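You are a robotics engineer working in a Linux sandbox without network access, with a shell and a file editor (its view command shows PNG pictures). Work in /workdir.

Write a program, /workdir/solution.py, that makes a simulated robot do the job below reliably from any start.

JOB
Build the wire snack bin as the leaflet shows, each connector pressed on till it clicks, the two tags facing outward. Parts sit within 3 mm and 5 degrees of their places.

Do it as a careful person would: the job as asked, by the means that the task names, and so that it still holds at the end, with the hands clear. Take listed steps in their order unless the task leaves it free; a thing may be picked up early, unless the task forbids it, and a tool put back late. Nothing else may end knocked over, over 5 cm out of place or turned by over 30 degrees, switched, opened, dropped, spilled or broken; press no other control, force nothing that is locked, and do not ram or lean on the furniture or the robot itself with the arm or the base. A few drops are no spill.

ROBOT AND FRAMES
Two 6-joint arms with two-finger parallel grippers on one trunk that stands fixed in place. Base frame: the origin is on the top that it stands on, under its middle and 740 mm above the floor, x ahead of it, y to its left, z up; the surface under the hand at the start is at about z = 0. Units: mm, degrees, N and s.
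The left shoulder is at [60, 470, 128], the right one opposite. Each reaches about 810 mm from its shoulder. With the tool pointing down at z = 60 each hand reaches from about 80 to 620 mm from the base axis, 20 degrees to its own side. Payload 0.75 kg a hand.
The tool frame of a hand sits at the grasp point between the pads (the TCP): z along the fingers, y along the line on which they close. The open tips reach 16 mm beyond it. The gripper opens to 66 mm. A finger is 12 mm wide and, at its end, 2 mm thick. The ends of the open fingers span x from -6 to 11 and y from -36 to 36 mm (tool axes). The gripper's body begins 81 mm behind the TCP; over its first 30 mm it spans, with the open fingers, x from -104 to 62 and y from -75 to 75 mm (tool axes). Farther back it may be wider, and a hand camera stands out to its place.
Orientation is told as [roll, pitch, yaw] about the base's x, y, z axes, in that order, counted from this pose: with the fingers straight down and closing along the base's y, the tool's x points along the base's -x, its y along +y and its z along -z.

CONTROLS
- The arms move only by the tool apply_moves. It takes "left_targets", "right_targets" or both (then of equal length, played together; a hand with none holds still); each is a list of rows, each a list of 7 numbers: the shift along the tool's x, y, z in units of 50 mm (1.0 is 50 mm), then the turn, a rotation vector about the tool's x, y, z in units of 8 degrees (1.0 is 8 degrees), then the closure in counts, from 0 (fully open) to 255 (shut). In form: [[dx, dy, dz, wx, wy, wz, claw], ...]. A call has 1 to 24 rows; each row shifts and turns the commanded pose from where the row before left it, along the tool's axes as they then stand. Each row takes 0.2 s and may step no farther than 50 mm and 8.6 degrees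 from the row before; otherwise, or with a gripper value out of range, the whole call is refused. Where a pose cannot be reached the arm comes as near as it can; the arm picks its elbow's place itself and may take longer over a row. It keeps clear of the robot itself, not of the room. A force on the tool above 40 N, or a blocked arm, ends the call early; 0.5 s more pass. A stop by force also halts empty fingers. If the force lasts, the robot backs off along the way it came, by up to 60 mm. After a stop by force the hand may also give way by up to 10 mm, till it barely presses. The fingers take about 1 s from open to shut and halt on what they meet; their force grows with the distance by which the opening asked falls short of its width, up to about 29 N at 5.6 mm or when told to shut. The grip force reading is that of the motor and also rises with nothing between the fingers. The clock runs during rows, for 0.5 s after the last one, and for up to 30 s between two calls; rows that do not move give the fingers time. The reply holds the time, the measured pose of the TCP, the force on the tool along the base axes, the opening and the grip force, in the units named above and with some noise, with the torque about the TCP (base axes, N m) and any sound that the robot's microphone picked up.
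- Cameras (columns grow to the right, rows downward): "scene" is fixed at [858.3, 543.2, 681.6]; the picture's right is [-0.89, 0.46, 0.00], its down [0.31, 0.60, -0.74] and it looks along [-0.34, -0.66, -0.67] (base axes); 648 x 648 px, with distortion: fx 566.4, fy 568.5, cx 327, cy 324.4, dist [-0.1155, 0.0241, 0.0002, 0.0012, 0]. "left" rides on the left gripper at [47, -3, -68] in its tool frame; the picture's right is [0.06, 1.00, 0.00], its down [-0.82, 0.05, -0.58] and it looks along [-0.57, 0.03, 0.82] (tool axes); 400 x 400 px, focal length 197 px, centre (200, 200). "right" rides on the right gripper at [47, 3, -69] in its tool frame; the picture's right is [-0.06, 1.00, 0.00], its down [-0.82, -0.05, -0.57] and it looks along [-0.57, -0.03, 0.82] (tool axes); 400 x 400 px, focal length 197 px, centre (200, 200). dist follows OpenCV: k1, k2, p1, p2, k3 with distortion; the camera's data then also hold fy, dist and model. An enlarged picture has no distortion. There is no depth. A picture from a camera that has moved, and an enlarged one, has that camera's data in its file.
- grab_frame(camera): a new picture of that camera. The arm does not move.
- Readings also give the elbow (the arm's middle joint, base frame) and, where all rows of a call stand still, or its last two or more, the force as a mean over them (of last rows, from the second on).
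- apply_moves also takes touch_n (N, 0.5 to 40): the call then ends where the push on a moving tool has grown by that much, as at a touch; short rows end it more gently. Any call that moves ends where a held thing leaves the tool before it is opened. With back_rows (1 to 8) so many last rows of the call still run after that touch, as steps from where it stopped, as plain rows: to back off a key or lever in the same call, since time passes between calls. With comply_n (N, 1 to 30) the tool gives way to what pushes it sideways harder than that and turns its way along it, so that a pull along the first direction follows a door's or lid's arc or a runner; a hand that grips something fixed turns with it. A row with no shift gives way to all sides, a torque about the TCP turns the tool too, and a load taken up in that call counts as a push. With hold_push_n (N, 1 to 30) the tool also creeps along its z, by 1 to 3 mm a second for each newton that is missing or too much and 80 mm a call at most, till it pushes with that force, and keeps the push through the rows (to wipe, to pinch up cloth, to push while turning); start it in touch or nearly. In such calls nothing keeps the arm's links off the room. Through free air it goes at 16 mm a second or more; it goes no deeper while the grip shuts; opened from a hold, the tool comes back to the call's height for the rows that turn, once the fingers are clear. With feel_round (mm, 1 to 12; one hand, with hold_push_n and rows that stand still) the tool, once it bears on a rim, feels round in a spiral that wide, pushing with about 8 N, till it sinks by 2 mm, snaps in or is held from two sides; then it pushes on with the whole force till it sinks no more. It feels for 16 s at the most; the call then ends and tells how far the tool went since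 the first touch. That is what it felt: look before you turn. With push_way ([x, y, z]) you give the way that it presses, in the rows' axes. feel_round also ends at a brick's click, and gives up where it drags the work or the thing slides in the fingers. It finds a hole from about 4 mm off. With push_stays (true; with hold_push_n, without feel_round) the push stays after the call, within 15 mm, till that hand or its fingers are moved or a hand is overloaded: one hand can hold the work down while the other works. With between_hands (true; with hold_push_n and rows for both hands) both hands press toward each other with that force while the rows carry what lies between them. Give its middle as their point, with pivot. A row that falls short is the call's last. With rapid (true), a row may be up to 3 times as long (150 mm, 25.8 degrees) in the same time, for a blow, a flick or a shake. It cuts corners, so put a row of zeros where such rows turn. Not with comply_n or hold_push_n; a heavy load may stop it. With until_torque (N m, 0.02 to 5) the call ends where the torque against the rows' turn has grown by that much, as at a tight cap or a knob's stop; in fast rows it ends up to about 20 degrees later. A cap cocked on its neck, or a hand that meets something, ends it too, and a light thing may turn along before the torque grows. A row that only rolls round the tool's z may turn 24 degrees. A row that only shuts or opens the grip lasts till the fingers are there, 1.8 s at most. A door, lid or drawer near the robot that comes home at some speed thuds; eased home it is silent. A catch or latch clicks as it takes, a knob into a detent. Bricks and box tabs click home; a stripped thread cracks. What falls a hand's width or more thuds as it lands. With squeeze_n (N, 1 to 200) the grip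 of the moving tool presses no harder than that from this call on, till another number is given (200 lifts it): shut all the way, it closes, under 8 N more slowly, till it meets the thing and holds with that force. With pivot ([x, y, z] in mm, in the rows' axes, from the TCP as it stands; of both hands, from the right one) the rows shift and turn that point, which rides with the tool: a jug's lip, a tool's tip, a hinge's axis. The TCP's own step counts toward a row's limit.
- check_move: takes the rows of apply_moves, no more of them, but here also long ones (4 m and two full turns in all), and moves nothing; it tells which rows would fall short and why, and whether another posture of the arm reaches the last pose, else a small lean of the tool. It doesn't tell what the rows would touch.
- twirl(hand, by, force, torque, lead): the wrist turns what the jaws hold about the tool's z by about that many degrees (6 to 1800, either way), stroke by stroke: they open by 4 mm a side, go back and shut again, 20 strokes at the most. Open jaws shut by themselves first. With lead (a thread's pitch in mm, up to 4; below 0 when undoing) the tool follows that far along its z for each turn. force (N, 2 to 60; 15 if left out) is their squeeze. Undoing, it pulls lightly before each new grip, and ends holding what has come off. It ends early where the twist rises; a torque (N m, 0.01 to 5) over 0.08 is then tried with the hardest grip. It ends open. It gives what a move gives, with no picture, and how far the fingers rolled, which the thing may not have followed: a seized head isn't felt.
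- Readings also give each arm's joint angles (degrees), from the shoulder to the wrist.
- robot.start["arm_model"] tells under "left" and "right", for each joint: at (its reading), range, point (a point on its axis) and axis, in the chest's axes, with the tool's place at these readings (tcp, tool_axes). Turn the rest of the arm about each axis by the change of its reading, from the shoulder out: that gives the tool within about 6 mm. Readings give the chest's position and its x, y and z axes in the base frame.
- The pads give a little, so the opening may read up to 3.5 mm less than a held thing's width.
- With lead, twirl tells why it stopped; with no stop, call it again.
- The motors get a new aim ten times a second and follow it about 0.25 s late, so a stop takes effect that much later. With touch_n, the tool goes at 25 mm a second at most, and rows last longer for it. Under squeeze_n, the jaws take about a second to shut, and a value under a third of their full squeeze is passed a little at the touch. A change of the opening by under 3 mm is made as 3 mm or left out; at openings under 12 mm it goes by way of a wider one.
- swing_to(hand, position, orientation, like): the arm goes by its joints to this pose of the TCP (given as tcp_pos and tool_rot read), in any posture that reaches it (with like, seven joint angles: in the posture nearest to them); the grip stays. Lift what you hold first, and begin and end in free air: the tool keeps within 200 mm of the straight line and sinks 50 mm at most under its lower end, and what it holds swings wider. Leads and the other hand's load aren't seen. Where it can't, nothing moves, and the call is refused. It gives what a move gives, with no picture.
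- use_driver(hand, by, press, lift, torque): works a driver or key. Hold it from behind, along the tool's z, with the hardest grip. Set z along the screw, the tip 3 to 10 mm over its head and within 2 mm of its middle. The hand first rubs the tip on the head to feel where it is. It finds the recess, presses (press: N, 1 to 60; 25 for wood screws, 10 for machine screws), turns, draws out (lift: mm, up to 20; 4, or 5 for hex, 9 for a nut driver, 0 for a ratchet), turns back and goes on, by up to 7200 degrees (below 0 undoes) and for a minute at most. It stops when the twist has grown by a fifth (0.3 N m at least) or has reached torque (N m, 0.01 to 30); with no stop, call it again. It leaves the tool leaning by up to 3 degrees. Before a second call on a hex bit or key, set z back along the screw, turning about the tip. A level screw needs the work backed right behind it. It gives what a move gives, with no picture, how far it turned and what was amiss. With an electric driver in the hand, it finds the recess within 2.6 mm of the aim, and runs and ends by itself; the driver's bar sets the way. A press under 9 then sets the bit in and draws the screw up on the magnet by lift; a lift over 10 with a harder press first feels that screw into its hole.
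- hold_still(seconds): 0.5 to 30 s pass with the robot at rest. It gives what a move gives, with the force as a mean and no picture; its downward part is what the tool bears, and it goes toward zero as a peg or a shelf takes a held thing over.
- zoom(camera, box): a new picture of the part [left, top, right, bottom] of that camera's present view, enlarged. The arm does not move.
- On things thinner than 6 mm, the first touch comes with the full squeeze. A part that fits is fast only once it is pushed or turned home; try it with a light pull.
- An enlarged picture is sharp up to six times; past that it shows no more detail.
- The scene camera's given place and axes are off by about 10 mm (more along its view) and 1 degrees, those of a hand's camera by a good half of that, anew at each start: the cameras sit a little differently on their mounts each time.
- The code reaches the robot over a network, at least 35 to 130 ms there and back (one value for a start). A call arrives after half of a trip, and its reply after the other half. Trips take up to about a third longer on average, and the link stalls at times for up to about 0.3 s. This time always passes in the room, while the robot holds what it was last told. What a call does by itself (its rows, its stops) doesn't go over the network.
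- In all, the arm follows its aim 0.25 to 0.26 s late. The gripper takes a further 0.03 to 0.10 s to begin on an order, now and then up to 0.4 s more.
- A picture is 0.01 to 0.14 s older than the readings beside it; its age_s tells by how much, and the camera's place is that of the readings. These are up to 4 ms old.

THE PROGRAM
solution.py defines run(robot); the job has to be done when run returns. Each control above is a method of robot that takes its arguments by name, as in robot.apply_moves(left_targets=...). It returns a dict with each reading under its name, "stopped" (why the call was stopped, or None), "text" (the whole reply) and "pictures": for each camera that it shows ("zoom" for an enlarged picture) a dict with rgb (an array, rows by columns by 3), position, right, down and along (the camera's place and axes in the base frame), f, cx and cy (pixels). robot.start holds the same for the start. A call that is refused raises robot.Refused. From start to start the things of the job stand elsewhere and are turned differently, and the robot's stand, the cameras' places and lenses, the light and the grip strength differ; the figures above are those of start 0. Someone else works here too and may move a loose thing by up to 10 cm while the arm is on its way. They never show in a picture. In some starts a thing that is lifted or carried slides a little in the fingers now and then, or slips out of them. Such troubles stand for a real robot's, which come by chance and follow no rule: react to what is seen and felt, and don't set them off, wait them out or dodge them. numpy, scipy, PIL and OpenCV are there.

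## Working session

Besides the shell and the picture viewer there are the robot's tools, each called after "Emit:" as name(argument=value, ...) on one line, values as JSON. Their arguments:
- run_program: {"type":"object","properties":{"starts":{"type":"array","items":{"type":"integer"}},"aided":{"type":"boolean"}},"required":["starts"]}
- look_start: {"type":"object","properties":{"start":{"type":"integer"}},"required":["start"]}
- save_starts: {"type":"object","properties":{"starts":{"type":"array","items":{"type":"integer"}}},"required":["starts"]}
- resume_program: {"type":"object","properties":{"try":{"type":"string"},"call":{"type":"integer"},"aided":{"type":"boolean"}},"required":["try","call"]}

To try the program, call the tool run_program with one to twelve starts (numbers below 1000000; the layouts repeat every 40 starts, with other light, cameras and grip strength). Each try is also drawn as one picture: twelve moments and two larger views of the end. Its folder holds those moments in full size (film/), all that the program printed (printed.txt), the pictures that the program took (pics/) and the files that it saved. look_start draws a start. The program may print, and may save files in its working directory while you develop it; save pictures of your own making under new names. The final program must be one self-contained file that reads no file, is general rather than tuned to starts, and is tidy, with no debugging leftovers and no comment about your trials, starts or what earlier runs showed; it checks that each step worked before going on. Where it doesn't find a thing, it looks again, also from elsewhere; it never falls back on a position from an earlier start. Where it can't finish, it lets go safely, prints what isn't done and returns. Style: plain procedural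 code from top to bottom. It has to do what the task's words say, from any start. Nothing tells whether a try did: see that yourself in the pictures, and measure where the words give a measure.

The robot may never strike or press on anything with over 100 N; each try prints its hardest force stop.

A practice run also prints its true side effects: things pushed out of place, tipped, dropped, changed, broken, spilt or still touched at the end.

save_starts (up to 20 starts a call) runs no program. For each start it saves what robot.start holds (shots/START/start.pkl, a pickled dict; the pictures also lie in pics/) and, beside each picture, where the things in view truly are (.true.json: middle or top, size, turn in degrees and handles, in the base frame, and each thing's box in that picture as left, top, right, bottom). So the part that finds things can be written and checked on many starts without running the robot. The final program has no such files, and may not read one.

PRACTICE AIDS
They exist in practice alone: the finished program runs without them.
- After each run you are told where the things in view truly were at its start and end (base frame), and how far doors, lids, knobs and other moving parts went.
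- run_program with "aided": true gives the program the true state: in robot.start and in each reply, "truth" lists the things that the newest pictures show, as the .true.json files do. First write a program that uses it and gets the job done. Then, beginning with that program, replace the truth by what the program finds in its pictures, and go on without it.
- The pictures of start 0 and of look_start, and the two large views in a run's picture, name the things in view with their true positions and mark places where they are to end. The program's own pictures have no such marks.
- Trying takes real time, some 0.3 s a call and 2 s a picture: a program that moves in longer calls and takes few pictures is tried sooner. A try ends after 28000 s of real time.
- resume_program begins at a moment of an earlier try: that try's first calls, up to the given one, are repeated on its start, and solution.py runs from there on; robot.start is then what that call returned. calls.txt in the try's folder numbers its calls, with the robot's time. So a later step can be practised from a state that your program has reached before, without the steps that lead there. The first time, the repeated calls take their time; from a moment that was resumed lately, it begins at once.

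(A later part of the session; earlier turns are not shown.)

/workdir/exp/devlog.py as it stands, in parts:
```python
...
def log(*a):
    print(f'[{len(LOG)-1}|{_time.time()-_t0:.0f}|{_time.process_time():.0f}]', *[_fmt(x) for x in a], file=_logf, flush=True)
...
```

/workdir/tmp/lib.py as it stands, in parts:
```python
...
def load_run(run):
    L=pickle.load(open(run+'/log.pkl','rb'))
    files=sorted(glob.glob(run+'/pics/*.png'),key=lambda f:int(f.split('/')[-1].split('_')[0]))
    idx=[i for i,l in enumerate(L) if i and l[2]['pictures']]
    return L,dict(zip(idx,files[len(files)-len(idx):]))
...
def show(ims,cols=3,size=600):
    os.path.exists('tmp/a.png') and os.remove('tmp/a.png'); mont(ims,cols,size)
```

```bash
cd /workdir && cat exp/e11.py exp/devlog.py tmp/tail.sh tmp/lib.py tmp/d2.py; cat tmp/p1a.txt tmp/p1b.txt | cut -c1-220
```

```text
def run(robot):
    try:
        if SAVED: room = restored(robot)
        else:
            room = new_room(Logged(robot))
            survey(room); checkpoint(room, 'surveyed')
            calibrate(room); room.margin = 22
            find_small_things(room)
            T = room.floor.pose
            if -T[:3, 1] @ (SHOULDER['left'] - T[:3, 3]) < 0: room.floor.pose = T @ spin(2, 180)
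            checkpoint(room, 'calibrated')
        for seat in GRID_SEATS[sum(t.base is room.floor for t in things_of(room, 'grid')):]:
            bring(room, max((t for t in things_of(room, 'grid') if t.base is room.rack), key=lambda t: t.pose[0, 3]), seat); checkpoint(room, 'grid')
        for seat in CONNECTOR_SEATS[sum(t.base is room.floor for t in things_of(room, 'connector')):]:
            c = min((t for t in things_of(room, 'connector') if t.base is None), key=lambda t: length(t.pose[:3, 3] - SHOULDER['left']))
            bring(room, c, seat); press_home(room, c); checkpoint(room, 'connector')
        for w, seat in list(TAG_SEATS.items())[sum(t.base is room.floor for t in things_of(room, 'tag')):]:
            bring(room, [t for t in things_of(room, 'tag') if t.word == w][0], seat); checkpoint(room, 'tag')
        for arm in room.arms.values(): park(room, arm)
    except Exception:
        log(_tb.format_exc())
    finally:
        save_log()

# ---- development logging
import pickle, time as _time, os as _os, traceback as _tb, base64 as _b64
LOG = []
_logf = open('log.txt', 'w')
_t0 = _time.time()
def _fmt(x):
    if isinstance(x, np.ndarray): return np.round(x, 1).tolist() if x.dtype.kind == 'f' else x.tolist()
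    if isinstance(x, (float, np.floating)): return round(float(x), 2)
    if isinstance(x, (list, tuple)): return [_fmt(y) for y in x]
    return x
def log(*a):
    print(f'[{len(LOG)-1}|{_time.time()-_t0:.0f}|{_time.process_time():.0f}]', *[_fmt(x) for x in a], file=_logf, flush=True)
def brief(T):
    return np.round(np.r_[T[:3, 3], Rotation.from_matrix(T[:3, :3]).as_euler('xyz', degrees=True)], 1)
class Logged:
    def __init__(self, robot):
        self.r = robot; self.start = robot.start; self.Refused = robot.Refused
        LOG.append(('start', {}, self.strip(robot.start)))
    def strip(self, r):
        d = {k: v for k, v in r.items() if k not in ('pictures', 'text')}
        d['text'] = ''
        d['pictures'] = {c: {k: v for k, v in p.items() if k != 'rgb'} for c, p in r.get('pictures', {}).items()}
        return d
    def __getattr__(self, name):
        f = getattr(self.r, name)
        def call(**k):
            try: r = f(**k)
            except self.Refused as e:
                log('REFUSED', name, str(e)); raise
            LOG.append((name, k, self.strip(r)))
            if name not in ('zoom', 'grab_frame'):
                x = [l for l in r['text'].split('\n') if l and not l.startswith(('time', 'left_', 'right_', 'chest', 'left joints allow', 'right joints allow'))]
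                if x: log('  TEXT', name, x)
            return r
        return call
def save_log():
    pickle.dump(LOG, open('log.pkl', 'wb'))
def checkpoint(room, name=''):
    """Saves the room, so that a try can be resumed from here."""
    d = {k: v for k, v in vars(room).items() if k not in ('robot', 'lenses', 'grasps')}
    shapes = [t.shape for t in room.things]
    for t in room.things: t.shape = None
    pickle.dump(d, open(f'room_{len(LOG)-1:04d}.pkl', 'wb'))
    for t, s in zip(room.things, shapes): t.shape = s
    log('CHECKPOINT', name)
def true_of(thing):
    """The truth nearest to a thing, from the newest picture (aided runs only)."""
    for l in LOG[::-1]:
        if l[2].get('truth') and l[2]['pictures']:
            ts = [t for t in l[2]['truth'] if thing.kind in t['name']]
            if not ts: return None
            t = min(ts, key=lambda t: np.linalg.norm(t['centre'] - thing.pose[:3, 3]))
            return ['off', thing.pose[:3, 3] - t['centre'], 'yaw', bearing(thing.pose[:3, 0]), t['yaw'], 'tilt', np.degrees(np.arccos(min(1, thing.pose[2, 2]))), t['tilt']]
def restored(robot):
    import zlib
    room = SimpleNamespace(**pickle.loads(zlib.decompress(_b64.b64decode(SAVED))))
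    room.robot, room.grasps = Logged(robot), {}
    for t in room.things: t.shape = SHAPES[t.kind]
    room.lenses = {c: room.robot.grab_frame(camera=c)['pictures'][c] for c in ('scene', 'left', 'right')}
    LOG[0][2]['pictures'] = {c: {k: v for k, v in p.items() if k != 'rgb'} for c, p in room.lenses.items()}
    checkpoint(room, 'calibrated (restored)')
    return room
#!/bin/bash
# usage: tail.sh RUNDIR [N]
awk '/CHECKPOINT calibrated/{f=1} f' runs/$1/log.txt | grep -v -e '\] search' -e 'connector?' -e '^    [a-z^~ ]' | cut -c1-${3:-230} | tail -${2:-40}
import pickle,sys,glob,json,time,os
sys.path.insert(0,'/workdir/tmp'); from mont import mont
for _f in sorted(glob.glob('/workdir/src/*.py')): exec(compile(open(_f).read(),_f,'exec'))
np.set_printoptions(precision=1,suppress=True,linewidth=200)
def brief(T): return np.round(np.r_[T[:3,3],Rotation.from_matrix(T[:3,:3]).as_euler('xyz',degrees=True)],1)
def _fmt(x):
    if isinstance(x, np.ndarray): return np.round(x, 1).tolist() if x.dtype.kind == 'f' else x.tolist()
    if isinstance(x, (float, np.floating)): return round(float(x), 2)
    if isinstance(x, (list, tuple)): return [_fmt(y) for y in x]
    return x
QUIET=[False]
def log(*a):
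    if not QUIET[0]: print(*[_fmt(x) for x in a])
def load_pic(f):
    j=json.load(open(f[:-4]+'.json')); j['rgb']=cv2.imread(f)[:,:,::-1].copy(); return j
def load_run(run):
    L=pickle.load(open(run+'/log.pkl','rb'))
    files=sorted(glob.glob(run+'/pics/*.png'),key=lambda f:int(f.split('/')[-1].split('_')[0]))
    idx=[i for i,l in enumerate(L) if i and l[2]['pictures']]
    return L,dict(zip(idx,files[len(files)-len(idx):]))
def fake_room(start):
    room=SimpleNamespace(robot=None,arms={s:new_arm(start,s) for s in SIDES},clicks=0,things=[],scene_pose=camera_pose(start['pictures']['scene']),white={},chance=np.random.default_rng(0),margin=22,lenses=start['pictures'])
    take_in(room,start); return room
def grep_log(t):
    pass
def draw(room,view,things,k=1,all_marks=False):
    im=cv2.resize(np.clip(view.rgb[:,:,::-1],0,255).astype(np.uint8),None,fx=k,fy=k,interpolation=cv2.INTER_CUBIC)
    solids=solids_of(others(room,*things)+list(things),True)
    for t in things:
        m=moved_marks(t.pose,marks_of(room,t,things)); m=m[visible(view,m,solids)]
        for a,b in zip(project(view,m[:,AT]-m[:,ALONG])[0],project(view,m[:,AT]+m[:,ALONG])[0]):
            cv2.line(im,tuple((((a+.5)*k-.5)*16).astype(int)),tuple((((b+.5)*k-.5)*16).astype(int)),(0,255,0),1,cv2.LINE_AA,4)
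    return im
import warnings; warnings.simplefilter('ignore')
def true_of(t): return ''
def checkpoint(room,name=''): pass
class Replay:
    class Refused(Exception): pass
    def __init__(s,run,at):
        s.L,s.files=load_run(run); s.at=at; s.start=s.L[0][2]
        for c in s.start['pictures']: s.start['pictures'][c]['rgb']=np.zeros((648 if c=='scene' else 400,)*2+(3,),np.uint8)
    def __getattr__(s,name):
        def call(**k):
            if s.at+1>=len(s.L) or s.L[s.at+1][0]!=name: raise EOFError(f'{s.at+1}: {name}')
            s.at+=1; r=s.L[s.at][2]
            for c in r['pictures']: r['pictures'][c]['rgb']=cv2.imread(s.files[s.at])[:,:,::-1].copy()
            return r
        return call
def room_at(run,n):
    """The room of the last checkpoint up to call n, with a replaying robot."""
    run='runs/'+run; f=[f for f in sorted(glob.glob(run+'/room_*.pkl')) if int(f[-8:-4])<=n][-1]
    room=SimpleNamespace(**pickle.load(open(f,'rb'))); room.robot=Replay(run,int(f[-8:-4])); room.lenses=room.robot.start['pictures']; room.grasps={}
    for t in room.things: t.shape=SHAPES[t.kind]
    return room
def views_at(room,first,last):
    """Replays the readings up to these calls and gives their pictures as views."""
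    R=room.robot; out=[]
    for i in range(R.at+1,last+1):
        name,k,r=R.L[i]
        if name=='zoom':
            if i>=first: R.at=i-1; out.append(new_view(room,k['camera'],R.zoom()['pictures']['zoom']))
        elif 'left_tcp_pos' in r: take_in(room,r)
    R.at=last; return out
def draw_fit(room,views,things,reach=1.2,size=600):
    ims=[]; S=observe(room,views,things,[marks_of(room,t,things) for t in things],reach)
    for v,view in enumerate(views):
        k=size/view.size; im=cv2.resize(np.clip(view.rgb[:,:,::-1],0,255).astype(np.uint8),(size,size),interpolation=cv2.INTER_CUBIC)
        for s in S:
            if s.view==v:
                px,sc=project(view,carry(things[s.thing].pose,s.points)); err=((s.found-px)*s.across).sum(1); ok=s.counts&(np.abs(err)<np.maximum(.55*sc,.7))
                for p,o in zip(px,ok): cv2.circle(im,tuple((((p+.5)*k-.5)*16).astype(int)),24,(0,255,0) if o else (0,0,255),-1,cv2.LINE_AA,4)
        ims.append(im)
    return ims
def show(ims,cols=3,size=600):
    os.path.exists('tmp/a.png') and os.remove('tmp/a.png'); mont(ims,cols,size)
exec(open('tmp/lib.py').read())
def rerun(run,n,action,hook=None):
    room=room_at(run,n)
    try: action(room)
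    except (EOFError,Setback) as e: print('END',repr(e))
    return room
KEEP=[]
_views_of=views_of
def views_of(*a):
    KEEP.append(_views_of(*a)); return KEEP[-1]
if __name__=='__main__':
    def act(room):
        c = min((t for t in things_of(room, 'connector') if t.base is None), key=lambda t: length(t.pose[:3, 3] - SHOULDER['left']))
        bring(room,c,CONNECTOR_SEATS[2])
    QUIET[0]=True; room=rerun('018_start4',650,act); V=KEEP[-1]; c=room.arms['left'].held
    m=moved_marks(c.pose,c.shape.marks); solids=solids_of(room.things,True); v=V[0]
    wires=np.vstack([moved_wires(t.pose,t.shape.wires) for t in room.things])
    sh=visible(v,m,solids); print(facing(v.pose[:3,3],m).sum(),sh.sum(),unmistakable(v,m[sh],wires,1.2).sum())
0 [ 519.  -90. -112.] r3.9 r2.1 r2.8 rH3.9 r1.9 r2.1 r1.9 | l3.4 l5.4 l4.2 lP5.1 l6.0 lP11.5 press 2.3 | l5.5 lH5.3 10s
0 [519. -90.  68.] r~3.1 r2.2 r2.8 r1.9 rH3.8 r2.1 r3.3 | lP3.9 lP4.0 lP4.2 l2.5 l5.6 l8.0 press 2.3 | lH5.6 lH6.9 5s
1 [ 506.   -3. -172.] r2.4 r2.1 rH3.9 rH4.7 r2.0 rH4.3 rH3.7 | l5.4 !99.0 l1.8 l3.5 l1.8 l2.2 press 1.7 | l4.6 l4.3 3s
1 [506.  -3.   8.] rH4.0 rH4.3 r2.3 r2.0 r~6.3 r2.0 r2.5 | l4.2 l2.0 lP5.0 l2.1 !99.0 l2.7 press 1.7 | lH5.6 lH6.2 5s
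2 [492.  25. 148.] r~3.9 r~3.3 r2.5 r2.8 r2.5 rH3.8 rH3.5 | l7.7 lP4.8 l2.4 l3.3 l1.7 l1.7 press 2.3 | lH8.5 lH8.9 7s
2 [492.  25. -32.] rH3.9 rH4.0 r2.5 r2.5 r2.7 r~3.3 r~3.9 | l2.0 l1.8 l2.6 l2.4 lP5.6 lP10.3 press 2.3 | lH6.6 lH6.4 5s
3 [518. 102.  -9.] r~H6.3 r~H4.8 r3.9 r2.5 !99.0 rH3.8 !99.0 | l1.7 l1.7 l2.5 l1.8 !99.0 l3.1 press 3.4 | l2.2 lH11.7 19s
3 [518. 102. 171.] r~H9.8 r~H4.8 rH4.6 rH5.5 r2.5 rH3.7 rH3.6 | l3.2 !99.0 l1.8 l3.6 l1.9 l2.1 press 3.4 | l2.1 lH8.7 8s
4 [440. 185.  -2.] l2.4 l2.4 r2.6 r2.6 l2.6 l3.1 l3.4 | l1.6 l1.7 l1.8 l1.7 l1.9 l1.8 press 0.4 | l2.0 l2.2 1s
4 [440. 185. 178.] l2.7 l3.8 l2.7 l2.5 l2.8 l3.6 rH3.6 | l1.9 l2.2 l1.7 l1.8 l1.7 l1.8 press 0.4 | l1.9 l1.9 1s
5 [518.  65. -93.] r~H4.9 r4.6 rH4.0 rH3.7 r2.4 rH3.7 r2.3 | l1.8 l3.0 l1.8 l2.4 l2.7 lP5.9 press 0.7 | l2.1 l5.4 4s
5 [518.  65.  87.] r~4.7 r~H4.3 rH4.0 r2.5 rH3.6 r7.3 rH5.1 | lP5.1 lP4.6 l2.5 l1.7 l2.0 l1.8 press 0.7 | lH7.6 lH9.1 7s
6 [415. -16. 100.] r2.1 r2.1 r2.1 r1.8 rH3.7 r2.4 rH3.6 | !99.0 !99.0 l2.4 l2.1 l1.8 l2.8 press 0.5 | l3.9 l2.2 5s
6 [415. -16. -80.] r2.3 r2.4 r2.1 rH3.7 r1.8 r2.2 r1.8 | l1.7 l1.7 l2.1 l2.4 !99.0 !99.0 press 0.5 | l2.2 l2.6 5s
7 [ 478.   51. -162.] r2.5 r2.1 rH3.8 rH3.9 r2.1 rH3.7 r3.0 | l3.0 l3.6 l1.7 l2.5 l1.7 l2.8 press 1.6 | l2.3 l4.2 2s
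7 [478.  51.  18.] r2.9 rH3.9 rH3.8 r2.1 rH4.1 r2.1 r3.5 | l3.9 l1.7 l2.6 l1.8 l3.5 l1.9 press 1.6 | lH5.5 lH6.7 2s
8 [572.  91.  90.] r~H5.8 r~H4.8 r~H4.5 r3.7 rH3.7 !99.0 rH5.4 | lP5.9 l3.4 l3.6 l2.2 l2.4 l2.0 press 1.8 | !99.0 !99.0 2s
8 [572.  91. -90.] r~H6.5 !99.0 r~H4.4 rH3.9 r2.5 rH3.8 r3.7 | l1.8 l2.6 l2.2 l3.8 l3.5 lP6.4 press 1.8 | l4.5 l4.1 2s
9 [ 471.   11. -173.] r2.9 r2.1 r2.6 rH3.9 r2.0 rH4.6 r2.9 | l2.6 !99.0 l1.8 !99.0 l1.9 l2.8 press 1.1 | l3.8 lH5.9 6s
9 [471.  11.   7.] r3.5 rH4.7 r2.6 r2.0 r~4.8 r2.0 r2.4 | l3.4 l1.9 !99.0 l1.8 !99.0 l2.1 press 1.1 | lH5.5 lH5.1 4s
10 [537.  94.  22.] rH4.3 rH4.0 rH3.8 r3.4 rH5.0 r2.4 !99.0 | l2.2 l1.8 l2.6 l1.8 l4.8 l2.9 press 2.0 | l3.4 !99.0 4s
10 [ 537.   94. -158.] rH5.9 r2.4 rH3.8 rH3.9 rH3.6 rH3.9 rH3.7 | l2.2 lP7.0 l1.8 l2.6 l1.9 l3.6 press 2.0 | l2.9 l2.0 3s
11 [469.  41. -17.] r~H4.6 r~H4.3 r2.4 r2.0 r2.3 r2.7 r~4.2 | l1.8 l1.7 l2.2 l1.8 lP4.5 l2.9 press 1.1 | l2.2 lH8.9 4s
11 [469.  41. 163.] r~4.3 r3.0 r2.4 r4.6 r2.0 rH3.7 rH3.6 | l4.2 lP4.8 l1.8 l2.1 l1.8 l1.8 press 1.1 | l2.3 l3.6 2s
12 [513. 114. -39.] rH3.7 rH4.0 rH4.2 rH3.7 r2.6 rH3.5 rH3.8 | l1.7 l1.9 l2.3 l2.2 l6.1 l5.9 press 1.4 | l1.9 lH9.0 5s
12 [513. 114. 141.] rH4.0 rH3.7 rH4.2 r5.7 rH3.7 rH3.9 rH3.5 | l5.9 l6.3 l2.3 l2.2 l1.7 l1.8 press 1.4 | l2.5 lH8.6 5s
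13 [493.  71. -23.] rH3.7 rH3.8 r2.8 r2.4 r2.4 rH3.6 rH3.8 | l1.7 l1.7 l2.1 l2.0 lP5.2 l3.9 press 1.1 | lH8.0 lH5.9 7s
13 [493.  71. 157.] rH4.0 rH3.7 r2.8 r6.2 r2.4 rH3.6 l3.2 | l4.0 lP5.7 l2.1 l2.1 l1.7 l2.7 press 1.1 | lH8.1 l1.9 4s
14 [ 531. -108.  -46.] r~5.3 r~8.4 r2.0 r2.0 r2.0 r2.4 r2.2 | lP6.5 l3.0 lP6.4 lP7.8 lP4.3 lP10.2 press 1.0 | lH6.6 !99.0 30s
14 [ 531. -108.  134.] r~3.9 r~3.0 r2.0 r2.0 r2.0 r~7.7 r~5.1 | lP10.3 lP5.5 lP9.7 lP4.5 l4.8 lP6.9 press 1.0 | lH13.6 !99.0 21s
15 [ 448.  116. -167.] r3.8 r2.5 rH3.8 rH3.9 r2.4 l3.0 l2.9 | l1.8 l2.6 l1.7 l1.9 l1.8 l1.9 press 0.7 | l2.1 l1.9 1s
15 [448. 116.  13.] r~H4.6 rH3.9 r2.8 r2.3 rH3.9 r2.4 l3.8 | l1.9 l1.8 l2.0 l1.7 l2.5 l1.8 press 0.7 | l2.1 l3.6 2s
16 [507.  86. 171.] r~H5.8 r~4.6 rH4.0 rH5.5 r2.4 l3.5 l2.9 | l3.3 l6.6 l1.8 l2.1 l1.7 l1.7 press 2.1 | l2.1 l1.9 1s
16 [507.  86.  -9.] r~H5.5 r~H4.6 r2.5 r2.4 r~5.0 l3.0 rH4.6 | l1.7 l1.6 l2.0 l1.8 l5.4 l3.1 press 2.1 | l2.2 lH5.5 2s
17 [ 499.   43. -122.] r~H6.6 r2.2 rH4.1 rH3.7 r2.7 r3.8 r2.0 | l1.8 lP5.8 l2.2 lP10.8 l2.6 lP7.9 press 1.1 | lH9.0 l3.8 13s
17 [499.  43.  58.] r~H5.0 r3.8 rH4.1 r2.7 rH3.6 r2.0 !99.0 | lP6.6 l4.0 lP10.4 l2.2 l4.0 l2.1 press 1.1 | lH5.7 !99.0 8s
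18 [ 515.   -6. -113.] r2.5 r2.2 rH3.8 rH3.6 r2.0 r2.6 r1.9 | l1.8 l4.4 l2.1 l5.3 l2.5 lP3.9 press 1.1 | l2.5 l4.2 3s
18 [515.  -6.  67.] r2.1 r2.7 rH3.8 r2.0 rH3.6 r2.1 r6.6 | lP3.7 l2.6 lP4.9 l2.1 l3.6 l1.9 press 1.1 | lH5.6 !99.0 4s
19 [ 500.  -51. -178.] r3.0 r2.1 r2.5 rH6.0 r2.0 rH5.5 r2.4 | lP5.9 lP6.4 l2.3 l5.3 l1.8 l2.8 press 1.9 | l6.3 l2.6 10s
19 [500. -51.   2.] r3.1 rH5.6 r2.5 r2.0 r~4.0 r2.0 r2.2 | l4.4 l1.8 l5.3 l2.3 !99.0 l4.2 press 1.9 | lH5.5 lH5.5 7s
```

```bash
cd /workdir && tmp/tail.sh 019_start4 45 260; echo; tmp/tail.sh 019_start15 32 260
```

```text
[172|291|37]   seen grid 27 0.78 [375.0, 123.5, 62.3, 151.5, -89.7, -154.8] ['off', [1.0, -2.5, -0.7], 'yaw', -154.76, -92.0, 'tilt', 90.28, 90]
[172|291|37]   seated [0.2, 0.3, -0.7] 0.22
[172|291|37] CHECKPOINT grid
[172|291|37] plan grid cost 2.72 checked 5 of 9 [[518.0, -113.7, 62.4, -0.2, -0.1, 106.3], ['left', 96, [60.6, 0.0, 4.6, 180.0, 45.0, 0.0]], [441.0, 182.7, 63.2, 41.2, -89.9, -134.4]]
[172|291|37] STEP pick grid left
[172|291|37] travel left 2 spare 0.52 goal [42.6, 40.9, 63.7, 34.3, 40.1, -50.7] [491.9, -25.1, 98.9, 179.8, 44.9, 106.2]
[176|297|37]   seen rack 510 0.95 [482.2, -124.0, -4.4, 0.0, -0.2, 16.2] None
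[176|297|37]   seen grid 135 0.96 [517.5, -113.9, 62.8, -0.2, 0.0, 106.3] ['off', [-1.5, -1.9, -4.2], 'yaw', 106.28, 107.0, 'tilt', 0.23, 0]
[182|303|37]   shut 2.9 for 2.9 [-0.6, 0.7, 0.1]
[185|307|37] plan grid cost 1.26 checked 1 of 8 [['left', 96, [59.8, -0.0, 4.5, 180.0, 45.0, 0.0]], [441.0, 182.7, 63.2, 41.2, -89.9, -134.4]]
[185|307|37] STEP fit grid left
[185|307|38] travel left 2 spare 1.59 goal [15.5, 12.0, 97.6, 48.2, 67.6, 84.1] [441.2, 221.1, 167.0, -179.9, -44.9, -93.3]
[190|317|38]   seen floor 618 0.95 [441.0, 183.3, -0.2, -0.1, 0.0, 177.0] ['off', [1.0, -1.7, -10.2], 'yaw', 177.03, -3.0, 'tilt', 0.14, 0]
[190|317|38]   seen grid 73 0.99 [443.4, 220.0, 105.4, 44.8, -89.6, -138.5] ['off', [1.4, -2.0, -0.6], 'yaw', -138.54, 121.0, 'tilt', 89.73, 90]
[190|317|38]   grip change [-0.2, -0.4, 0.3, -0.3, -0.3, 0.0] [[-0.0, 0.0, -0.1, 0.0, 0.0, 0.0], [-1.1, -0.2, 0.0, -0.1, 0.1, -0.1], [-0.7, -1.7, -0.6, 0.1, 0.1, -0.1]]
[198|326|38]   seen floor 529 0.93 [440.6, 183.5, -0.3, -0.1, -0.0, 177.0] ['off', [0.6, -1.5, -10.3], 'yaw', 177.0, -3.0, 'tilt', 0.12, 0]
[198|326|38]   seen grid 61 0.95 [440.3, 182.4, 85.9, 131.9, -89.8, 135.0] ['off', [0.3, -2.6, -0.1], 'yaw', 135.01, 81.0, 'tilt', 90.13, 90]
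[198|326|38]   grip change [0.9, 0.2, -0.3, 0.1, -0.1, -0.1] [[0.0, 0.0, -0.1, 0.0, 0.0, 0.0], [-0.7, 0.2, -0.4, -0.0, 0.0, -0.1], [-0.4, -1.5, -0.7, 0.1, 0.1, -0.0]]
[220|355|39]   seen floor 548 0.93 [440.7, 183.5, -0.3, -0.1, 0.0, 177.1] ['off', [0.7, -1.5, -10.3], 'yaw', 177.07, -3.0, 'tilt', 0.13, 0]
[220|355|39]   seen grid 50 0.94 [440.9, 183.3, 62.5, -66.8, -89.7, -26.1] ['off', [0.9, -2.7, -0.5], 'yaw', -26.14, -5.0, 'tilt', 89.87, 90]
[220|355|39]   grip change [0.0, -0.3, 0.7, -0.2, 0.3, 0.4] [[-0.0, 0.1, -0.1, 0.0, 0.0, 0.0], [-0.3, -0.4, -0.1, -0.1, 0.0, -0.2], [-0.8, -1.7, -0.9, 0.1, 0.2, -0.1]]
[220|355|39]   lowered 0.76 [-0.3, 0.1, -0.2] 0.35
[227|363|39]   seen floor 691 0.96 [440.8, 183.2, -0.6, -0.1, 0.0, 177.1] ['off', [0.8, -1.8, -10.6], 'yaw', 177.08, -3.0, 'tilt', 0.11, 0]
[227|363|39]   seen grid 62 0.95 [440.7, 183.1, 62.6, 59.7, -89.7, -152.7] ['off', [0.7, -2.9, -0.4], 'yaw', -152.67, -4.0, 'tilt', 89.83, 90]
[227|363|39]   seated [0.1, 0.1, 0.2] 0.29
[227|363|39] CHECKPOINT grid
[227|363|39] plan grid cost 2.5 checked 2 of 9 [[482.0, -124.1, 62.6, -0.2, -0.0, 106.2], ['left', 96, [60.6, 0.0, 4.6, 180.0, 45.0, 0.0]], [565.7, 176.7, 62.4, 2.0, -89.9, -94.9]]
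[227|363|39] STEP pick grid left
[227|363|39] travel left 3 spare 0.68 goal [46.1, 36.9, 71.0, 34.2, 35.5, -49.4] [456.0, -35.4, 99.0, 179.7, 45.0, 106.0]
[232|370|39]   seen rack 532 0.96 [482.7, -123.7, -4.5, 0.1, -0.2, 16.2] None
[232|370|39]   seen grid 127 0.98 [482.5, -124.0, 62.4, -0.2, 0.1, 106.3] ['off', [-0.5, -1.0, -4.6], 'yaw', 106.25, 107.0, 'tilt', 0.22, 0]
[243|379|39]   shut 2.9 for 2.9 [0.5, -0.4, 0.9]
[247|384|40] plan grid cost 1.29 checked 1 of 8 [['left', 96, [61.1, 0.0, 3.7, 180.0, 45.0, 0.0]], [565.7, 176.7, 62.4, 2.0, -89.9, -94.9]]
[247|384|40] STEP fit grid left
[247|384|40] travel left 2 spare 2.54 goal [12.6, 36.5, 58.2, 45.0, 79.8, 93.5] [565.8, 214.3, 167.5, -180.0, -44.9, -92.9]
[248|387|40]   TEXT apply_moves ['stopped in row 9 (left hand): the held thing left the tool; the commanded pose is now the measured one']
[249|387|40] Traceback (most recent call last):
  File "solution.py", line 1762, in run
  File "solution.py", line 1681, in bring
  File "solution.py", line 1615, in fit_in
  File "solution.py", line 941, in travel
  File "solution.py", line 468, in follow
  File "solution.py", line 453, in play
<run_path>.Setback: the left arm was stopped: stopped in row 9 (left hand): the held thing left the tool; the commanded pose is now the measured one


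[535|780|42]   seen floor 396 0.95 [446.6, 112.1, -0.6, 0.5, 0.3, -167.2] ['off', [-0.4, -3.9, -10.6], 'yaw', -167.16, -167.0, 'tilt', 0.57, 0]
[535|780|42]   seen connector 140 0.81 [553.3, 201.9, 135.9, -0.6, -0.5, 12.7] ['off', [0.3, -5.1, -0.1], 'yaw', 12.73, -166.0, 'tilt', 0.8, 2]
[535|780|42]   grip change [-0.1, 0.1, 0.1, 0.1, -0.2, 0.0] [[0.1, 0.0, -0.1, 0.0, -0.0, -0.0], [0.1, 0.0, -0.4, -0.0, -0.0, -0.0], [-0.6, -1.7, -1.2, 0.1, -0.1, -0.3]]
[543|791|42]   seen floor 384 0.79 [445.8, 112.5, -0.2, 0.5, 0.2, -167.0] ['off', [-1.2, -3.5, -10.2], 'yaw', -167.02, -167.0, 'tilt', 0.58, 0]
[543|791|42]   seen connector 116 0.84 [551.7, 204.2, 120.6, 0.4, 0.7, 12.8] ['off', [-0.3, -3.8, -0.4], 'yaw', 12.83, -166.0, 'tilt', 0.84, 2]
[543|791|42]   grip change [-0.3, 0.3, 0.3, 0.5, 0.5, 0.0] [[0.1, -0.0, -0.0, 0.0, -0.0, 0.0], [0.3, -0.0, -0.5, 0.0, 0.0, -0.1], [-0.5, -0.9, -2.5, 0.1, -0.0, -0.3]]
[543|791|42]   lowered 0.65 [0.6, -1.9, 5.0] 1.41
[550|800|43]   seen floor 431 0.81 [446.1, 112.7, 0.4, 0.4, 0.0, -167.2] ['off', [-0.9, -3.3, -9.6], 'yaw', -167.2, -167.0, 'tilt', 0.44, 0]
[550|800|43]   seen connector 140 0.82 [554.5, 203.1, 116.5, 2.2, -1.3, 14.0] ['off', [-0.5, -4.9, -0.5], 'yaw', 13.96, -166.0, 'tilt', 2.51, 0]
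[550|800|43]   seated [-0.9, -0.6, 0.6] 3.14
[550|800|43] travel left 1 spare 11.66 goal [28.3, 29.7, 58.8, 0.6, 73.5, -1.8] [554.5, 202.0, 177.0, 180.0, 18.0, 150.0]
[554|802|43]   seen floor 435 0.83 [445.7, 113.4, 0.8, 0.4, -0.1, -167.3] ['off', [-1.3, -2.6, -9.2], 'yaw', -167.34, -167.0, 'tilt', 0.44, 0]
[554|803|43]   seen connector 123 0.86 [554.0, 203.4, 116.9, 1.8, -1.6, 13.5] ['off', [-1.0, -4.6, -0.1], 'yaw', 13.5, -166.0, 'tilt', 2.46, 0]
[554|803|43]   seated [-0.5, -0.5, 0.7] 2.98
[564|814|43]   push 10 [2.8, -2.0, 5.9] [-0.9, 1.0, -1.8]
[565|817|43]   push 14 [-0.1, -0.2, 6.3] [-0.5, 0.5, -1.7]
[566|820|43]   push 17 [-1.6, 0.9, 11.0] [0.5, -0.6, -0.1]
[567|822|43]   push 20 [1.6, -0.2, 17.4] [0.7, -2.5, 0.3]
[568|825|43]   push 23 [2.6, -1.0, 24.2] [-1.4, -3.4, 0.6]
[569|828|43]   push 26 [-0.0, 0.6, 22.7] [-1.9, -4.5, 0.7]
[570|831|43]   push 29 [1.6, -0.4, 29.8] [-2.5, -6.4, 1.0]
[571|833|43]   push 31 [-2.4, 1.8, 26.8] [-2.3, -6.9, 1.0]
[572|836|43]   push 33 [0.3, 0.9, 33.2] [-2.1, -7.3, 1.1]
[573|838|43]   TEXT apply_moves ['stops so far: 1, the hardest at 43 N', 'stopped in row 3 (left hand): the force on the tool passed its limit at 43 N (the readings are from after the stop); the commanded pose is now the measured one']
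[574|840|43]   TEXT swing_to ['stops so far: 1, the hardest at 43 N']
[574|840|43] Traceback (most recent call last):
  File "solution.py", line 1765, in run
  File "solution.py", line 1663, in press_home
  File "solution.py", line 530, in push
  File "solution.py", line 453, in play
<run_path>.Setback: the left arm was stopped: stopped in row 3 (left hand): the force on the tool passed its limit at 43 N (the readings are from after the stop); the commanded pose is now the measured one
```

```bash
cd /workdir && tmp/tail.sh 019_start7 30 260; echo; tmp/tail.sh 019_start11 40 260
```

```text
[281|440|30]   grip change [7.0, 3.0, 3.8, -0.9, 0.4, -1.2] [[-0.1, -0.0, 0.0, 0.0, 0.0, 0.0], [0.1, -0.9, -1.8, -0.0, -0.0, -0.1], [1.7, 0.5, -0.3, 0.1, -0.0, -0.0]]
[288|448|30]   seen floor 463 0.87 [482.6, 53.4, 0.5, -0.3, -0.0, -161.9] ['off', [4.6, 1.4, -9.5], 'yaw', -161.88, -162.0, 'tilt', 0.3, 0]
[288|448|30]   seen grid 101 0.91 [601.6, 92.1, 84.8, -179.8, -0.4, 108.3] ['off', [5.6, 6.1, -1.2], 'yaw', 108.25, 108.0, 'tilt', 179.58, 180]
[288|448|30]   grip change [0.6, 0.7, 0.1, -0.0, 0.1, -0.1] [[-0.0, -0.1, 0.1, 0.0, 0.0, 0.0], [0.9, 0.4, -1.6, 0.0, -0.0, -0.1], [1.2, 1.1, 0.6, 0.1, 0.0, -0.1]]
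[299|463|30]   seen floor 420 0.83 [482.8, 53.3, 0.4, -0.2, -0.0, -162.2] ['off', [3.8, 1.3, -9.6], 'yaw', -162.16, -163.0, 'tilt', 0.21, 0]
[299|464|31]   slid? [98, 0.81] [96, 0.69] [-2.1, -1.6, -0.9, -0.2, 0.1, -0.1]
[299|464|31]   seen grid 98 0.81 [601.5, 94.7, 74.1, 178.9, 2.1, 106.4] ['off', [6.5, 7.7, -1.9], 'yaw', 106.4, 106.0, 'tilt', 177.64, 177]
[299|464|31]   grip change [1.6, -0.9, -1.5, -0.9, -2.1, 1.8] [[0.1, -0.1, 0.0, 0.0, 0.0, 0.0], [-0.3, 0.6, -1.8, 0.0, 0.0, -0.1], [1.3, 0.9, 0.1, 0.0, 0.0, -0.1]]
[299|464|31]   lowered 10.45 [-0.5, -3.3, 10.9] 2.93
[308|473|31]   seen floor 444 0.84 [482.4, 53.1, 0.3, -0.2, -0.0, -162.1] ['off', [3.4, 1.1, -9.7], 'yaw', -162.11, -162.0, 'tilt', 0.23, 0]
[308|473|31]   seen grid 88 0.89 [602.5, 90.7, 85.6, -179.7, 0.1, 108.1] ['off', [5.5, 6.7, -1.4], 'yaw', 108.09, 108.0, 'tilt', 179.68, 180]
[308|473|31]   grip change [-0.7, -0.0, -0.5, 0.5, -0.3, -0.5] [[0.0, -0.0, 0.1, 0.0, 0.0, 0.0], [-0.0, 0.1, -2.4, -0.0, 0.0, -0.1], [1.4, 0.7, 0.6, 0.1, 0.1, -0.1]]
[319|488|32]   seen floor 421 0.98 [482.3, 53.0, 0.1, -0.1, -0.0, -162.1] ['off', [3.3, 1.0, -9.9], 'yaw', -162.13, -162.0, 'tilt', 0.15, 0]
[319|488|32]   seen grid 72 0.93 [602.5, 90.6, 75.9, -179.4, -0.0, 108.5] ['off', [5.5, 5.6, -2.1], 'yaw', 108.51, 108.0, 'tilt', 179.39, 180]
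[319|488|32]   grip change [-0.8, 0.2, 0.1, 0.6, -0.1, -0.5] [[0.0, -0.1, 0.0, 0.0, 0.0, 0.0], [-1.3, -0.1, -2.0, -0.0, 0.1, -0.1], [1.6, 0.8, -0.7, 0.1, -0.0, -0.1]]
[319|488|32]   lowered 13.75 [-0.9, 0.9, 12.9] 0.85
[327|497|32]   seen floor 438 0.96 [482.6, 52.7, -0.0, -0.1, -0.0, -162.1] ['off', [3.6, 0.7, -10.0], 'yaw', -162.14, -162.0, 'tilt', 0.15, 0]
[327|497|32]   seen grid 93 0.9 [602.1, 91.0, 85.6, -179.7, -0.0, 108.3] ['off', [6.1, 6.0, -2.4], 'yaw', 108.34, 108.0, 'tilt', 179.73, 180]
[327|497|32]   grip change [0.2, 0.3, 0.0, -0.1, -0.2, -0.2] [[0.0, -0.1, 0.0, 0.0, 0.0, 0.0], [-1.9, -0.0, -2.3, -0.0, 0.1, -0.1], [1.6, 0.6, -0.7, 0.1, -0.0, -0.0]]
[347|521|32]   seen floor 422 0.96 [482.2, 52.4, 0.2, -0.1, -0.0, -162.1] ['off', [4.2, 1.4, -9.8], 'yaw', -162.07, -162.0, 'tilt', 0.1, 0]
[347|522|33]   slid? [95, 0.34] [98, 0.76] [3.8, 2.6, -3.2, 1.5, -5.2, -1.1]
[347|522|33]   seen grid 98 0.76 [601.4, 92.0, 68.7, 178.4, 7.9, 107.8] ['off', [5.4, 5.0, -1.3], 'yaw', 107.82, 107.0, 'tilt', 171.96, 172]
[347|522|33]   grip change [0.3, -0.8, -8.1, -1.6, -8.2, 0.0] [[0.1, -0.1, 0.0, 0.0, 0.0, 0.0], [-1.0, -0.7, -2.1, -0.0, 0.1, -0.0], [2.1, 1.2, -0.8, 0.1, 0.0, -0.0]]
[347|522|33]   lowered -0.84 [-0.5, -1.1, 5.5] 8.14
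[349|526|33] Traceback (most recent call last):
  File "solution.py", line 1762, in run
  File "solution.py", line 1681, in bring
  File "solution.py", line 1632, in fit_in
<run_path>.Setback: the grid does not go onto its seat


[63|146|19] CHECKPOINT calibrated
[63|148|21] plan grid cost 4.62 checked 4 of 9 [[594.2, -183.8, 67.1, -0.1, 0.0, 106.1], ['right', 61, [0.0, 3.1, 61.7, 152.0, 0.0, 0.0]], [515.1, -34.3, 62.9, -0.0, -0.1, 163.6]]
[63|148|21] STEP pick grid right
[63|148|21] travel right 1 spare 2.05 goal [31.1, 27.5, 66.7, -8.2, 58.8, 107.6] [570.7, -190.5, 168.5, 151.9, 0.0, 106.1]
[67|156|21]   seen rack 156 0.95 [487.6, -213.5, 0.3, -0.0, -0.0, 16.0] None
[67|156|21]   seen grid 97 0.96 [594.4, -182.9, 67.1, 0.1, 0.0, 105.9] ['off', [4.4, 3.1, 0.1], 'yaw', 105.94, 106.0, 'tilt', 0.06, 0]
[75|163|21]   shut 2.4 for 2.9 [1.3, 0.1, 1.6]
[78|169|21] plan grid cost 2.56 checked 1 of 8 [['right', 61, [0.2, 2.7, 61.0, 152.0, 0.0, 0.0]], [515.1, -34.3, 62.9, -0.0, -0.1, 163.6]]
[78|169|21] STEP fit grid right
[78|169|21] travel right 3 spare 3.0 goal [37.3, 33.9, 56.0, 17.6, 67.9, 50.3] [497.3, -66.3, 167.9, 152.0, -0.1, 163.6]
[82|175|21]   seen floor 340 0.99 [472.3, 43.6, 0.1, 0.1, -0.0, 163.6] ['off', [3.3, 2.6, -9.9], 'yaw', 163.58, -17.0, 'tilt', 0.08, 0]
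[82|176|22]   slid? [108, 0.17] [143, 0.17] [7.0, 2.2, -3.7, 3.9, 10.5, -4.2]
[82|176|22]   seen grid 143 0.17 [489.0, -63.3, 102.7, 1.6, 8.5, 159.4] ['off', [-10.0, -18.3, -11.3], 'yaw', 159.42, 163.0, 'tilt', 8.62, 27]
[82|176|22] Traceback (most recent call last):
  File "solution.py", line 1762, in run
  File "solution.py", line 1681, in bring
  File "solution.py", line 1616, in fit_in
  File "solution.py", line 1611, in check
  File "solution.py", line 1504, in gauge
  File "solution.py", line 1451, in confirm
<run_path>.Setback: the grid is not where it should be
```

```bash
cd /workdir && ls runs/019_start11 runs/019_start11/film; ls runs/019_start11/pics | tail -8; ls runs/019_start15 | head -30; grep -n TEXT runs/019_start15/log.txt | cut -c1-200 | tail; cat > tmp/v1.py <<'E'
exec(open('tmp/lib.py').read())
run=sys.argv[1]; L,files=load_run('runs/'+run)
ims=[cv2.imread(files[i]) for i in files if int(sys.argv[2])<=i<=int(sys.argv[3])]
print([(i,L[i][1].get('camera')) for i in files if int(sys.argv[2])<=i<=int(sys.argv[3])])
show(ims,3,int(sys.argv[4]) if len(sys.argv)>4 else 500)
E
python3 tmp/v1.py 019_start11 64 83
```

```text
runs/019_start11:
calls.txt
film
film.png
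log.pkl
log.txt
pics
printed.txt
room_0010.pkl
room_0063.pkl
solution.py

runs/019_start11/film:
00_0s.png
01_13s.png
02_29s.png
03_52s.png
04_63s.png
05_74s.png
06_84s.png
07_103s.png
08_121s.png
09_149s.png
10_172s.png
11_189s.png
089_zoom.json
089_zoom.png
103_zoom.json
103_zoom.png
104_zoom.json
104_zoom.png
105_zoom.json
105_zoom.png
calls.txt
film
film.png
log.pkl
log.txt
pics
printed.txt
room_0010.pkl
room_0060.pkl
room_0105.pkl
room_0155.pkl
room_0221.pkl
room_0306.pkl
room_0362.pkl
room_0434.pkl
room_0504.pkl
solution.py
318:[573|838|43]   TEXT apply_moves ['stops so far: 1, the hardest at 43 N', 'stopped in row 3 (left hand): the force on the tool passed its limit at 43 N (the readings are from after the stop); the c
319:[574|840|43]   TEXT swing_to ['stops so far: 1, the hardest at 43 N']
[(65, 'right'), (66, 'scene'), (67, 'left'), (80, 'right'), (81, 'scene'), (82, 'left')]
```

View /workdir/tmp/a.png

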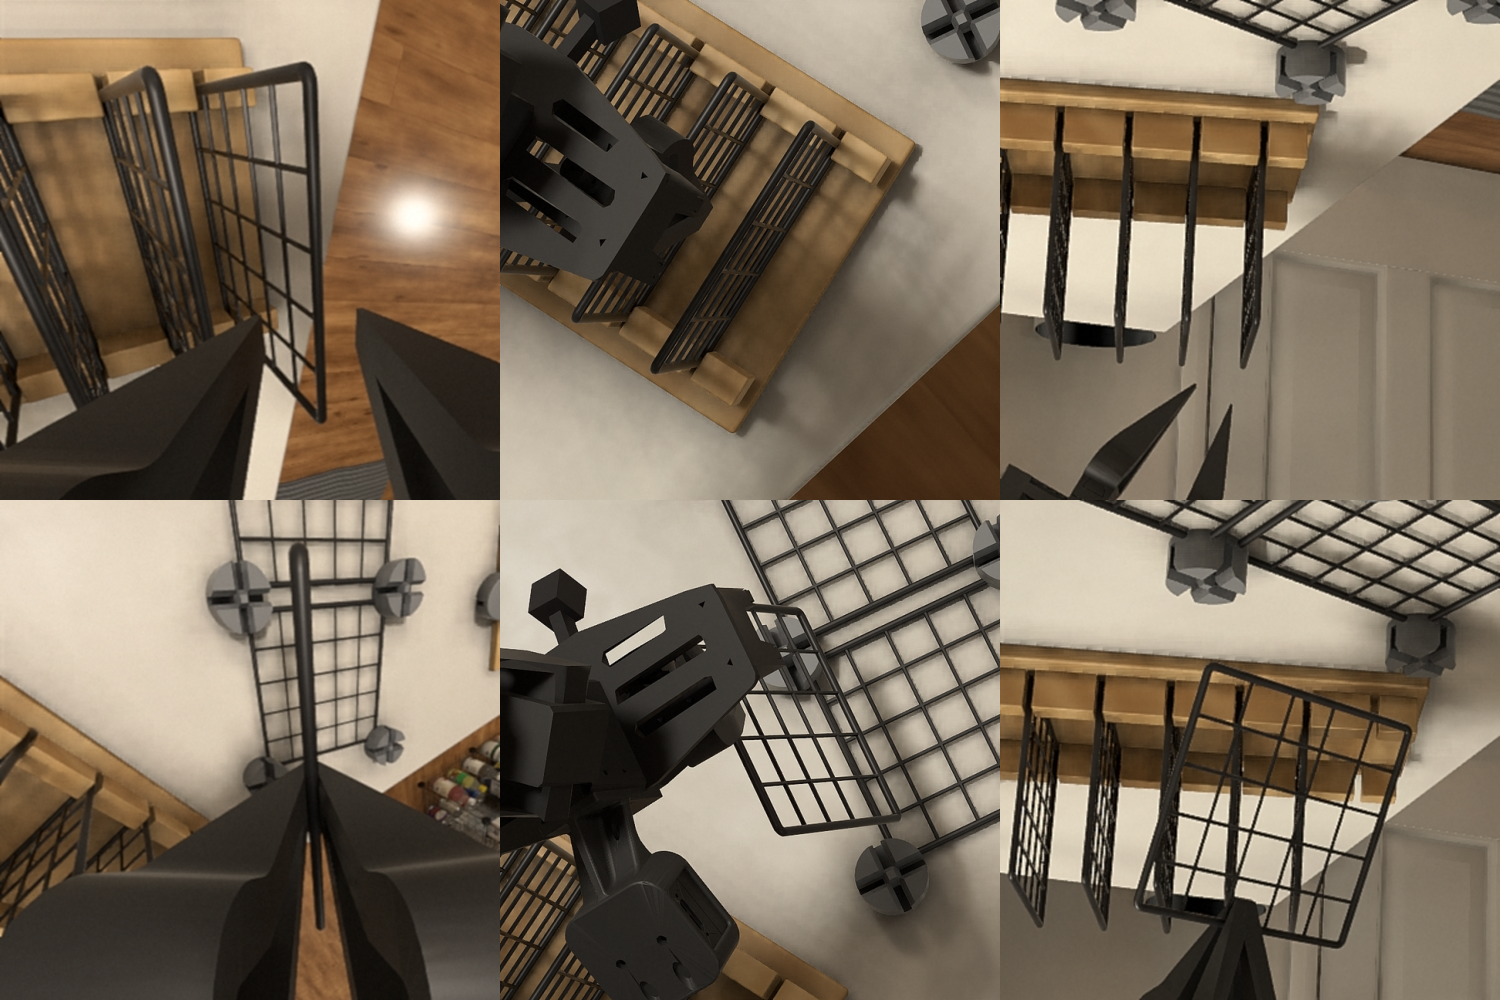

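```bash
cd /workdir && grep -E "STEP|shut|grip change|slid|TEXT|CHECKP" runs/018_start4/log.txt | cut -c1-100 | sed -n 1,75p; python3 - <<'E'
import pickle
L=pickle.load(open('runs/019_start4/log.pkl','rb'))
for i in range(243,250):
    n,k,r=L[i]; print(i,n,len(k.get('left_targets',[])),r.get('time'),r.get('left_tcp_pos'),r.get('left_gripper_width'),r.get('left_finger_force'),r.get('stopped'))
E
cat runs/019_start4/printed.txt | tail -5; tail -3 runs/019_start15/calls.txt
```

```text
[10|22|7] CHECKPOINT surveyed
[63|147|27] CHECKPOINT calibrated
[63|147|28] STEP pick grid left
[76|164|29]   shut 1.5 for 1.2 [-0.1, -1.5, 2.7]
[79|169|29] STEP fit grid left
[84|181|29]   grip change [2.2, -0.2, 0.6, 1.0, -0.1, 0.6] [[-0.1, -0.0, -0.0, 0.0, 0.0, -0.0], [-0.
[93|191|29]   grip change [-0.1, -0.1, 0.1, 0.1, -0.0, 0.0] [[-0.1, -0.0, -0.0, 0.0, 0.0, -0.0], [-0
[113|217|30]   grip change [0.2, 0.4, -0.3, -0.0, 0.0, -0.3] [[-0.0, -0.0, -0.0, 0.0, 0.0, -0.0], [-
[120|225|30] CHECKPOINT grid
[120|225|30] STEP pick grid left
[131|238|31]   shut 2.7 for 1.2 [0.0, 0.7, 0.5]
[134|242|31] STEP fit grid left
[139|253|32]   slid? [85, 0.39] [35, 0.94] [-8.4, 2.6, -0.8, -0.5, -3.3, -2.7]
[139|253|32]   grip change [2.6, 0.1, -5.5, -0.5, -3.2, 0.4] [[-0.0, -0.1, -0.0, -0.0, 0.0, -0.0], [
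[144|258|33]   grip change [0.5, -0.0, -0.0, 0.3, -0.1, -0.2] [[-0.0, -0.0, -0.0, -0.0, 0.0, -0.0], 
[161|277|33]   grip change [-0.3, 0.6, -0.3, 0.0, -0.7, -0.8] [[-0.0, -0.0, -0.0, -0.0, 0.0, -0.0], 
[168|283|33] CHECKPOINT grid
[168|283|34] STEP pick grid left
[179|295|34]   shut 2.9 for 1.2 [0.1, 1.1, -0.0]
[182|300|34] STEP fit grid left
[187|310|35]   grip change [0.1, -0.6, -2.4, 0.2, -2.9, 0.8] [[-0.0, 0.1, -0.1, 0.0, 0.0, 0.0], [-0.
[192|315|36]   grip change [-0.0, 0.1, 0.3, 0.1, -0.2, -0.1] [[-0.0, 0.1, -0.1, 0.0, 0.0, 0.0], [-1.
[205|331|36]   grip change [0.8, -0.3, -0.6, -0.1, 0.0, 0.3] [[-0.0, 0.1, -0.0, 0.0, -0.0, 0.0], [-1
[212|339|36] CHECKPOINT grid
[212|339|36] STEP pick grid left
[225|353|37]   shut 2.9 for 1.2 [-0.5, 0.4, 0.6]
[229|358|37] STEP fit grid left
[234|366|38]   grip change [0.0, -0.0, -1.9, -0.0, -1.1, 0.2] [[-0.0, 0.1, -0.0, -0.0, -0.0, 0.0], [
[241|373|38]   grip change [0.4, -0.0, 0.6, 0.1, -0.1, 0.1] [[-0.0, 0.0, -0.0, 0.0, 0.0, 0.0], [-0.4
[259|399|38]   grip change [-0.5, -0.5, -0.3, 0.1, -0.7, 0.5] [[-0.0, 0.0, -0.0, 0.0, -0.0, 0.0], [0
[266|408|39] CHECKPOINT grid
[266|408|39] STEP pick grid left
[281|421|39]   shut 2.9 for 1.2 [-0.1, 1.1, -0.5]
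[284|425|39] STEP fit grid left
[289|433|40]   grip change [-0.1, -0.1, -0.1, 0.2, -0.6, 0.3] [[0.0, 0.0, -0.0, 0.0, -0.0, 0.0], [-1
[297|441|40]   grip change [0.7, 0.1, -0.1, 0.1, -0.1, -0.1] [[-0.0, 0.0, -0.0, 0.0, -0.0, 0.0], [-1
[320|467|41]   grip change [-0.5, -0.1, 0.1, -0.2, 0.1, 0.1] [[-0.0, 0.0, -0.0, 0.0, -0.0, 0.0], [-1
[327|475|41] CHECKPOINT grid
[327|475|41] STEP pick grid right
[341|488|41]   shut 0.4 for 1.2 [-0.7, -0.0, -0.7]
[344|491|41] STEP hand over grid right
[349|502|42]   grip change [1.9, -0.3, 1.6, 0.4, 0.2, 0.4] [[0.0, 0.0, 0.0, 0.0, 0.0, 0.0], [0.5, 0.
[353|509|42]   grip change [0.4, -0.3, 0.8, -0.0, -0.1, 0.1] [[0.0, 0.0, 0.0, 0.0, 0.0, 0.0], [0.4, 
[361|519|42]   shut 2.7 for 1.2 [1.9, -0.8, -1.3]
[366|526|42] STEP fit grid left
[370|531|43]   grip change [2.7, -0.3, 0.4, -0.2, 0.4, -0.9] [[0.0, 0.0, -0.0, 0.0, 0.0, 0.0], [0.6,
[375|535|43]   grip change [-0.3, -0.0, 0.1, 0.1, 0.1, -0.1] [[-0.0, 0.0, 0.0, 0.0, 0.0, -0.0], [0.9
[396|556|43]   grip change [0.0, 0.1, 0.3, 0.1, -0.5, 0.5] [[0.0, 0.0, 0.0, 0.0, 0.0, -0.0], [-1.6, 
[403|565|43] CHECKPOINT grid
[403|565|43] STEP pick grid right
[414|575|44]   shut 1.1 for 1.2 [0.1, -0.2, 2.3]
[418|580|44] STEP hand over grid right
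[422|584|44]   grip change [0.2, -0.1, 1.7, -0.8, -0.4, 0.4] [[0.0, -0.0, 0.0, 0.0, 0.0, -0.0], [0.1
[426|589|44]   grip change [-0.9, 0.3, 0.2, 0.4, 0.3, 0.0] [[0.0, 0.0, 0.0, 0.0, 0.0, 0.0], [0.1, 0.
[438|601|44]   shut 1.1 for 1.2 [-0.0, -0.3, -0.6]
[443|612|44] STEP fit grid left
[447|619|44]   grip change [0.6, -0.1, 2.4, 0.1, -0.2, -0.0] [[-0.0, 0.0, 0.0, 0.0, 0.0, -0.0], [-0.
[451|622|45]   grip change [-0.1, -0.1, -0.6, 0.1, 0.1, 0.0] [[0.0, 0.0, 0.0, 0.0, -0.0, -0.0], [-1.
[470|649|45]   grip change [0.8, -0.0, 0.4, 0.1, 0.0, 0.1] [[0.0, 0.0, 0.0, 0.0, 0.0, -0.0], [-1.0, 
[477|657|45] CHECKPOINT grid
[481|663|46] STEP pick connector left
[493|675|46]   shut 34.9 for 34.8 [-0.4, -0.2, 0.4]
[496|679|46] STEP fit connector left
[500|683|46]   grip change [-0.2, 0.1, 0.1, 0.7, 2.2, 0.3] [[-0.0, 0.0, 0.0, 0.0, 0.0, -0.0], [3.0, 
[505|687|46]   grip change [0.3, -0.2, -0.4, 0.1, -1.4, -11.3] [[-0.0, 0.0, 0.0, 0.0, 0.0, 0.0], [3.
[521|705|47]   grip change [-0.3, 0.1, 0.4, 1.0, 0.7, 11.2] [[-0.0, 0.0, 0.0, 0.0, 0.0, 0.0], [1.9, 
[527|710|47]   grip change [0.1, 0.1, -0.1, -0.8, 0.2, 0.9] [[-0.0, 0.0, 0.0, 0.0, 0.0, 0.0], [3.2, 
[541|728|47]   grip change [-0.0, -0.1, 0.0, -0.1, -0.4, 0.9] [[0.0, 0.0, 0.0, 0.0, -0.0, -0.0], [2.
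[564|760|48]   TEXT apply_moves ['heard: snap']
[569|766|48] CHECKPOINT connector
[572|769|49] STEP pick connector left
[584|780|49]   shut 34.9 for 34.8 [-0.1, 0.4, -1.9]
[587|783|49] STEP fit connector left
[591|789|49]   grip change [0.2, 0.5, 1.1, 0.8, 0.4, 0.2] [[0.0, -0.0, 0.0, 0.0, -0.0, -0.0], [0.1, 
[602|799|49]   grip change [-0.1, -0.1, 0.1, -0.3, -0.1, 0.1] [[-0.0, 0.0, -0.0, 0.0, -0.0, -0.0], [
243 apply_moves 4 348.2 [465.0, -63.1, 66.1] 2.9 29.8 None
244 apply_moves 2 349.2 [464.7, -62.3, 72.6] 2.9 30.6 None
245 apply_moves 2 350.2 [465.2, -63.3, 84.3] 2.9 29.4 None
246 apply_moves 2 351.3 [464.2, -62.2, 96.0] 2.9 29.7 None
247 apply_moves 2 352.3 [465.1, -62.5, 101.4] 2.9 29.7 None
248 apply_moves 24 355.3 [524.8, 48.0, 163.7] 0.0 23.1 stopped in row 9 (left hand): the held thing left the tool; the commanded pose is now the measured one
249 swing_to 0 356.1 [525.0, 48.4, 163.5] 0.0 23.2 None
572 729.3 s apply_moves
573 730.4 s apply_moves
574 731.2 s swing_to
```

View /workdir/runs/019_start4/film.png

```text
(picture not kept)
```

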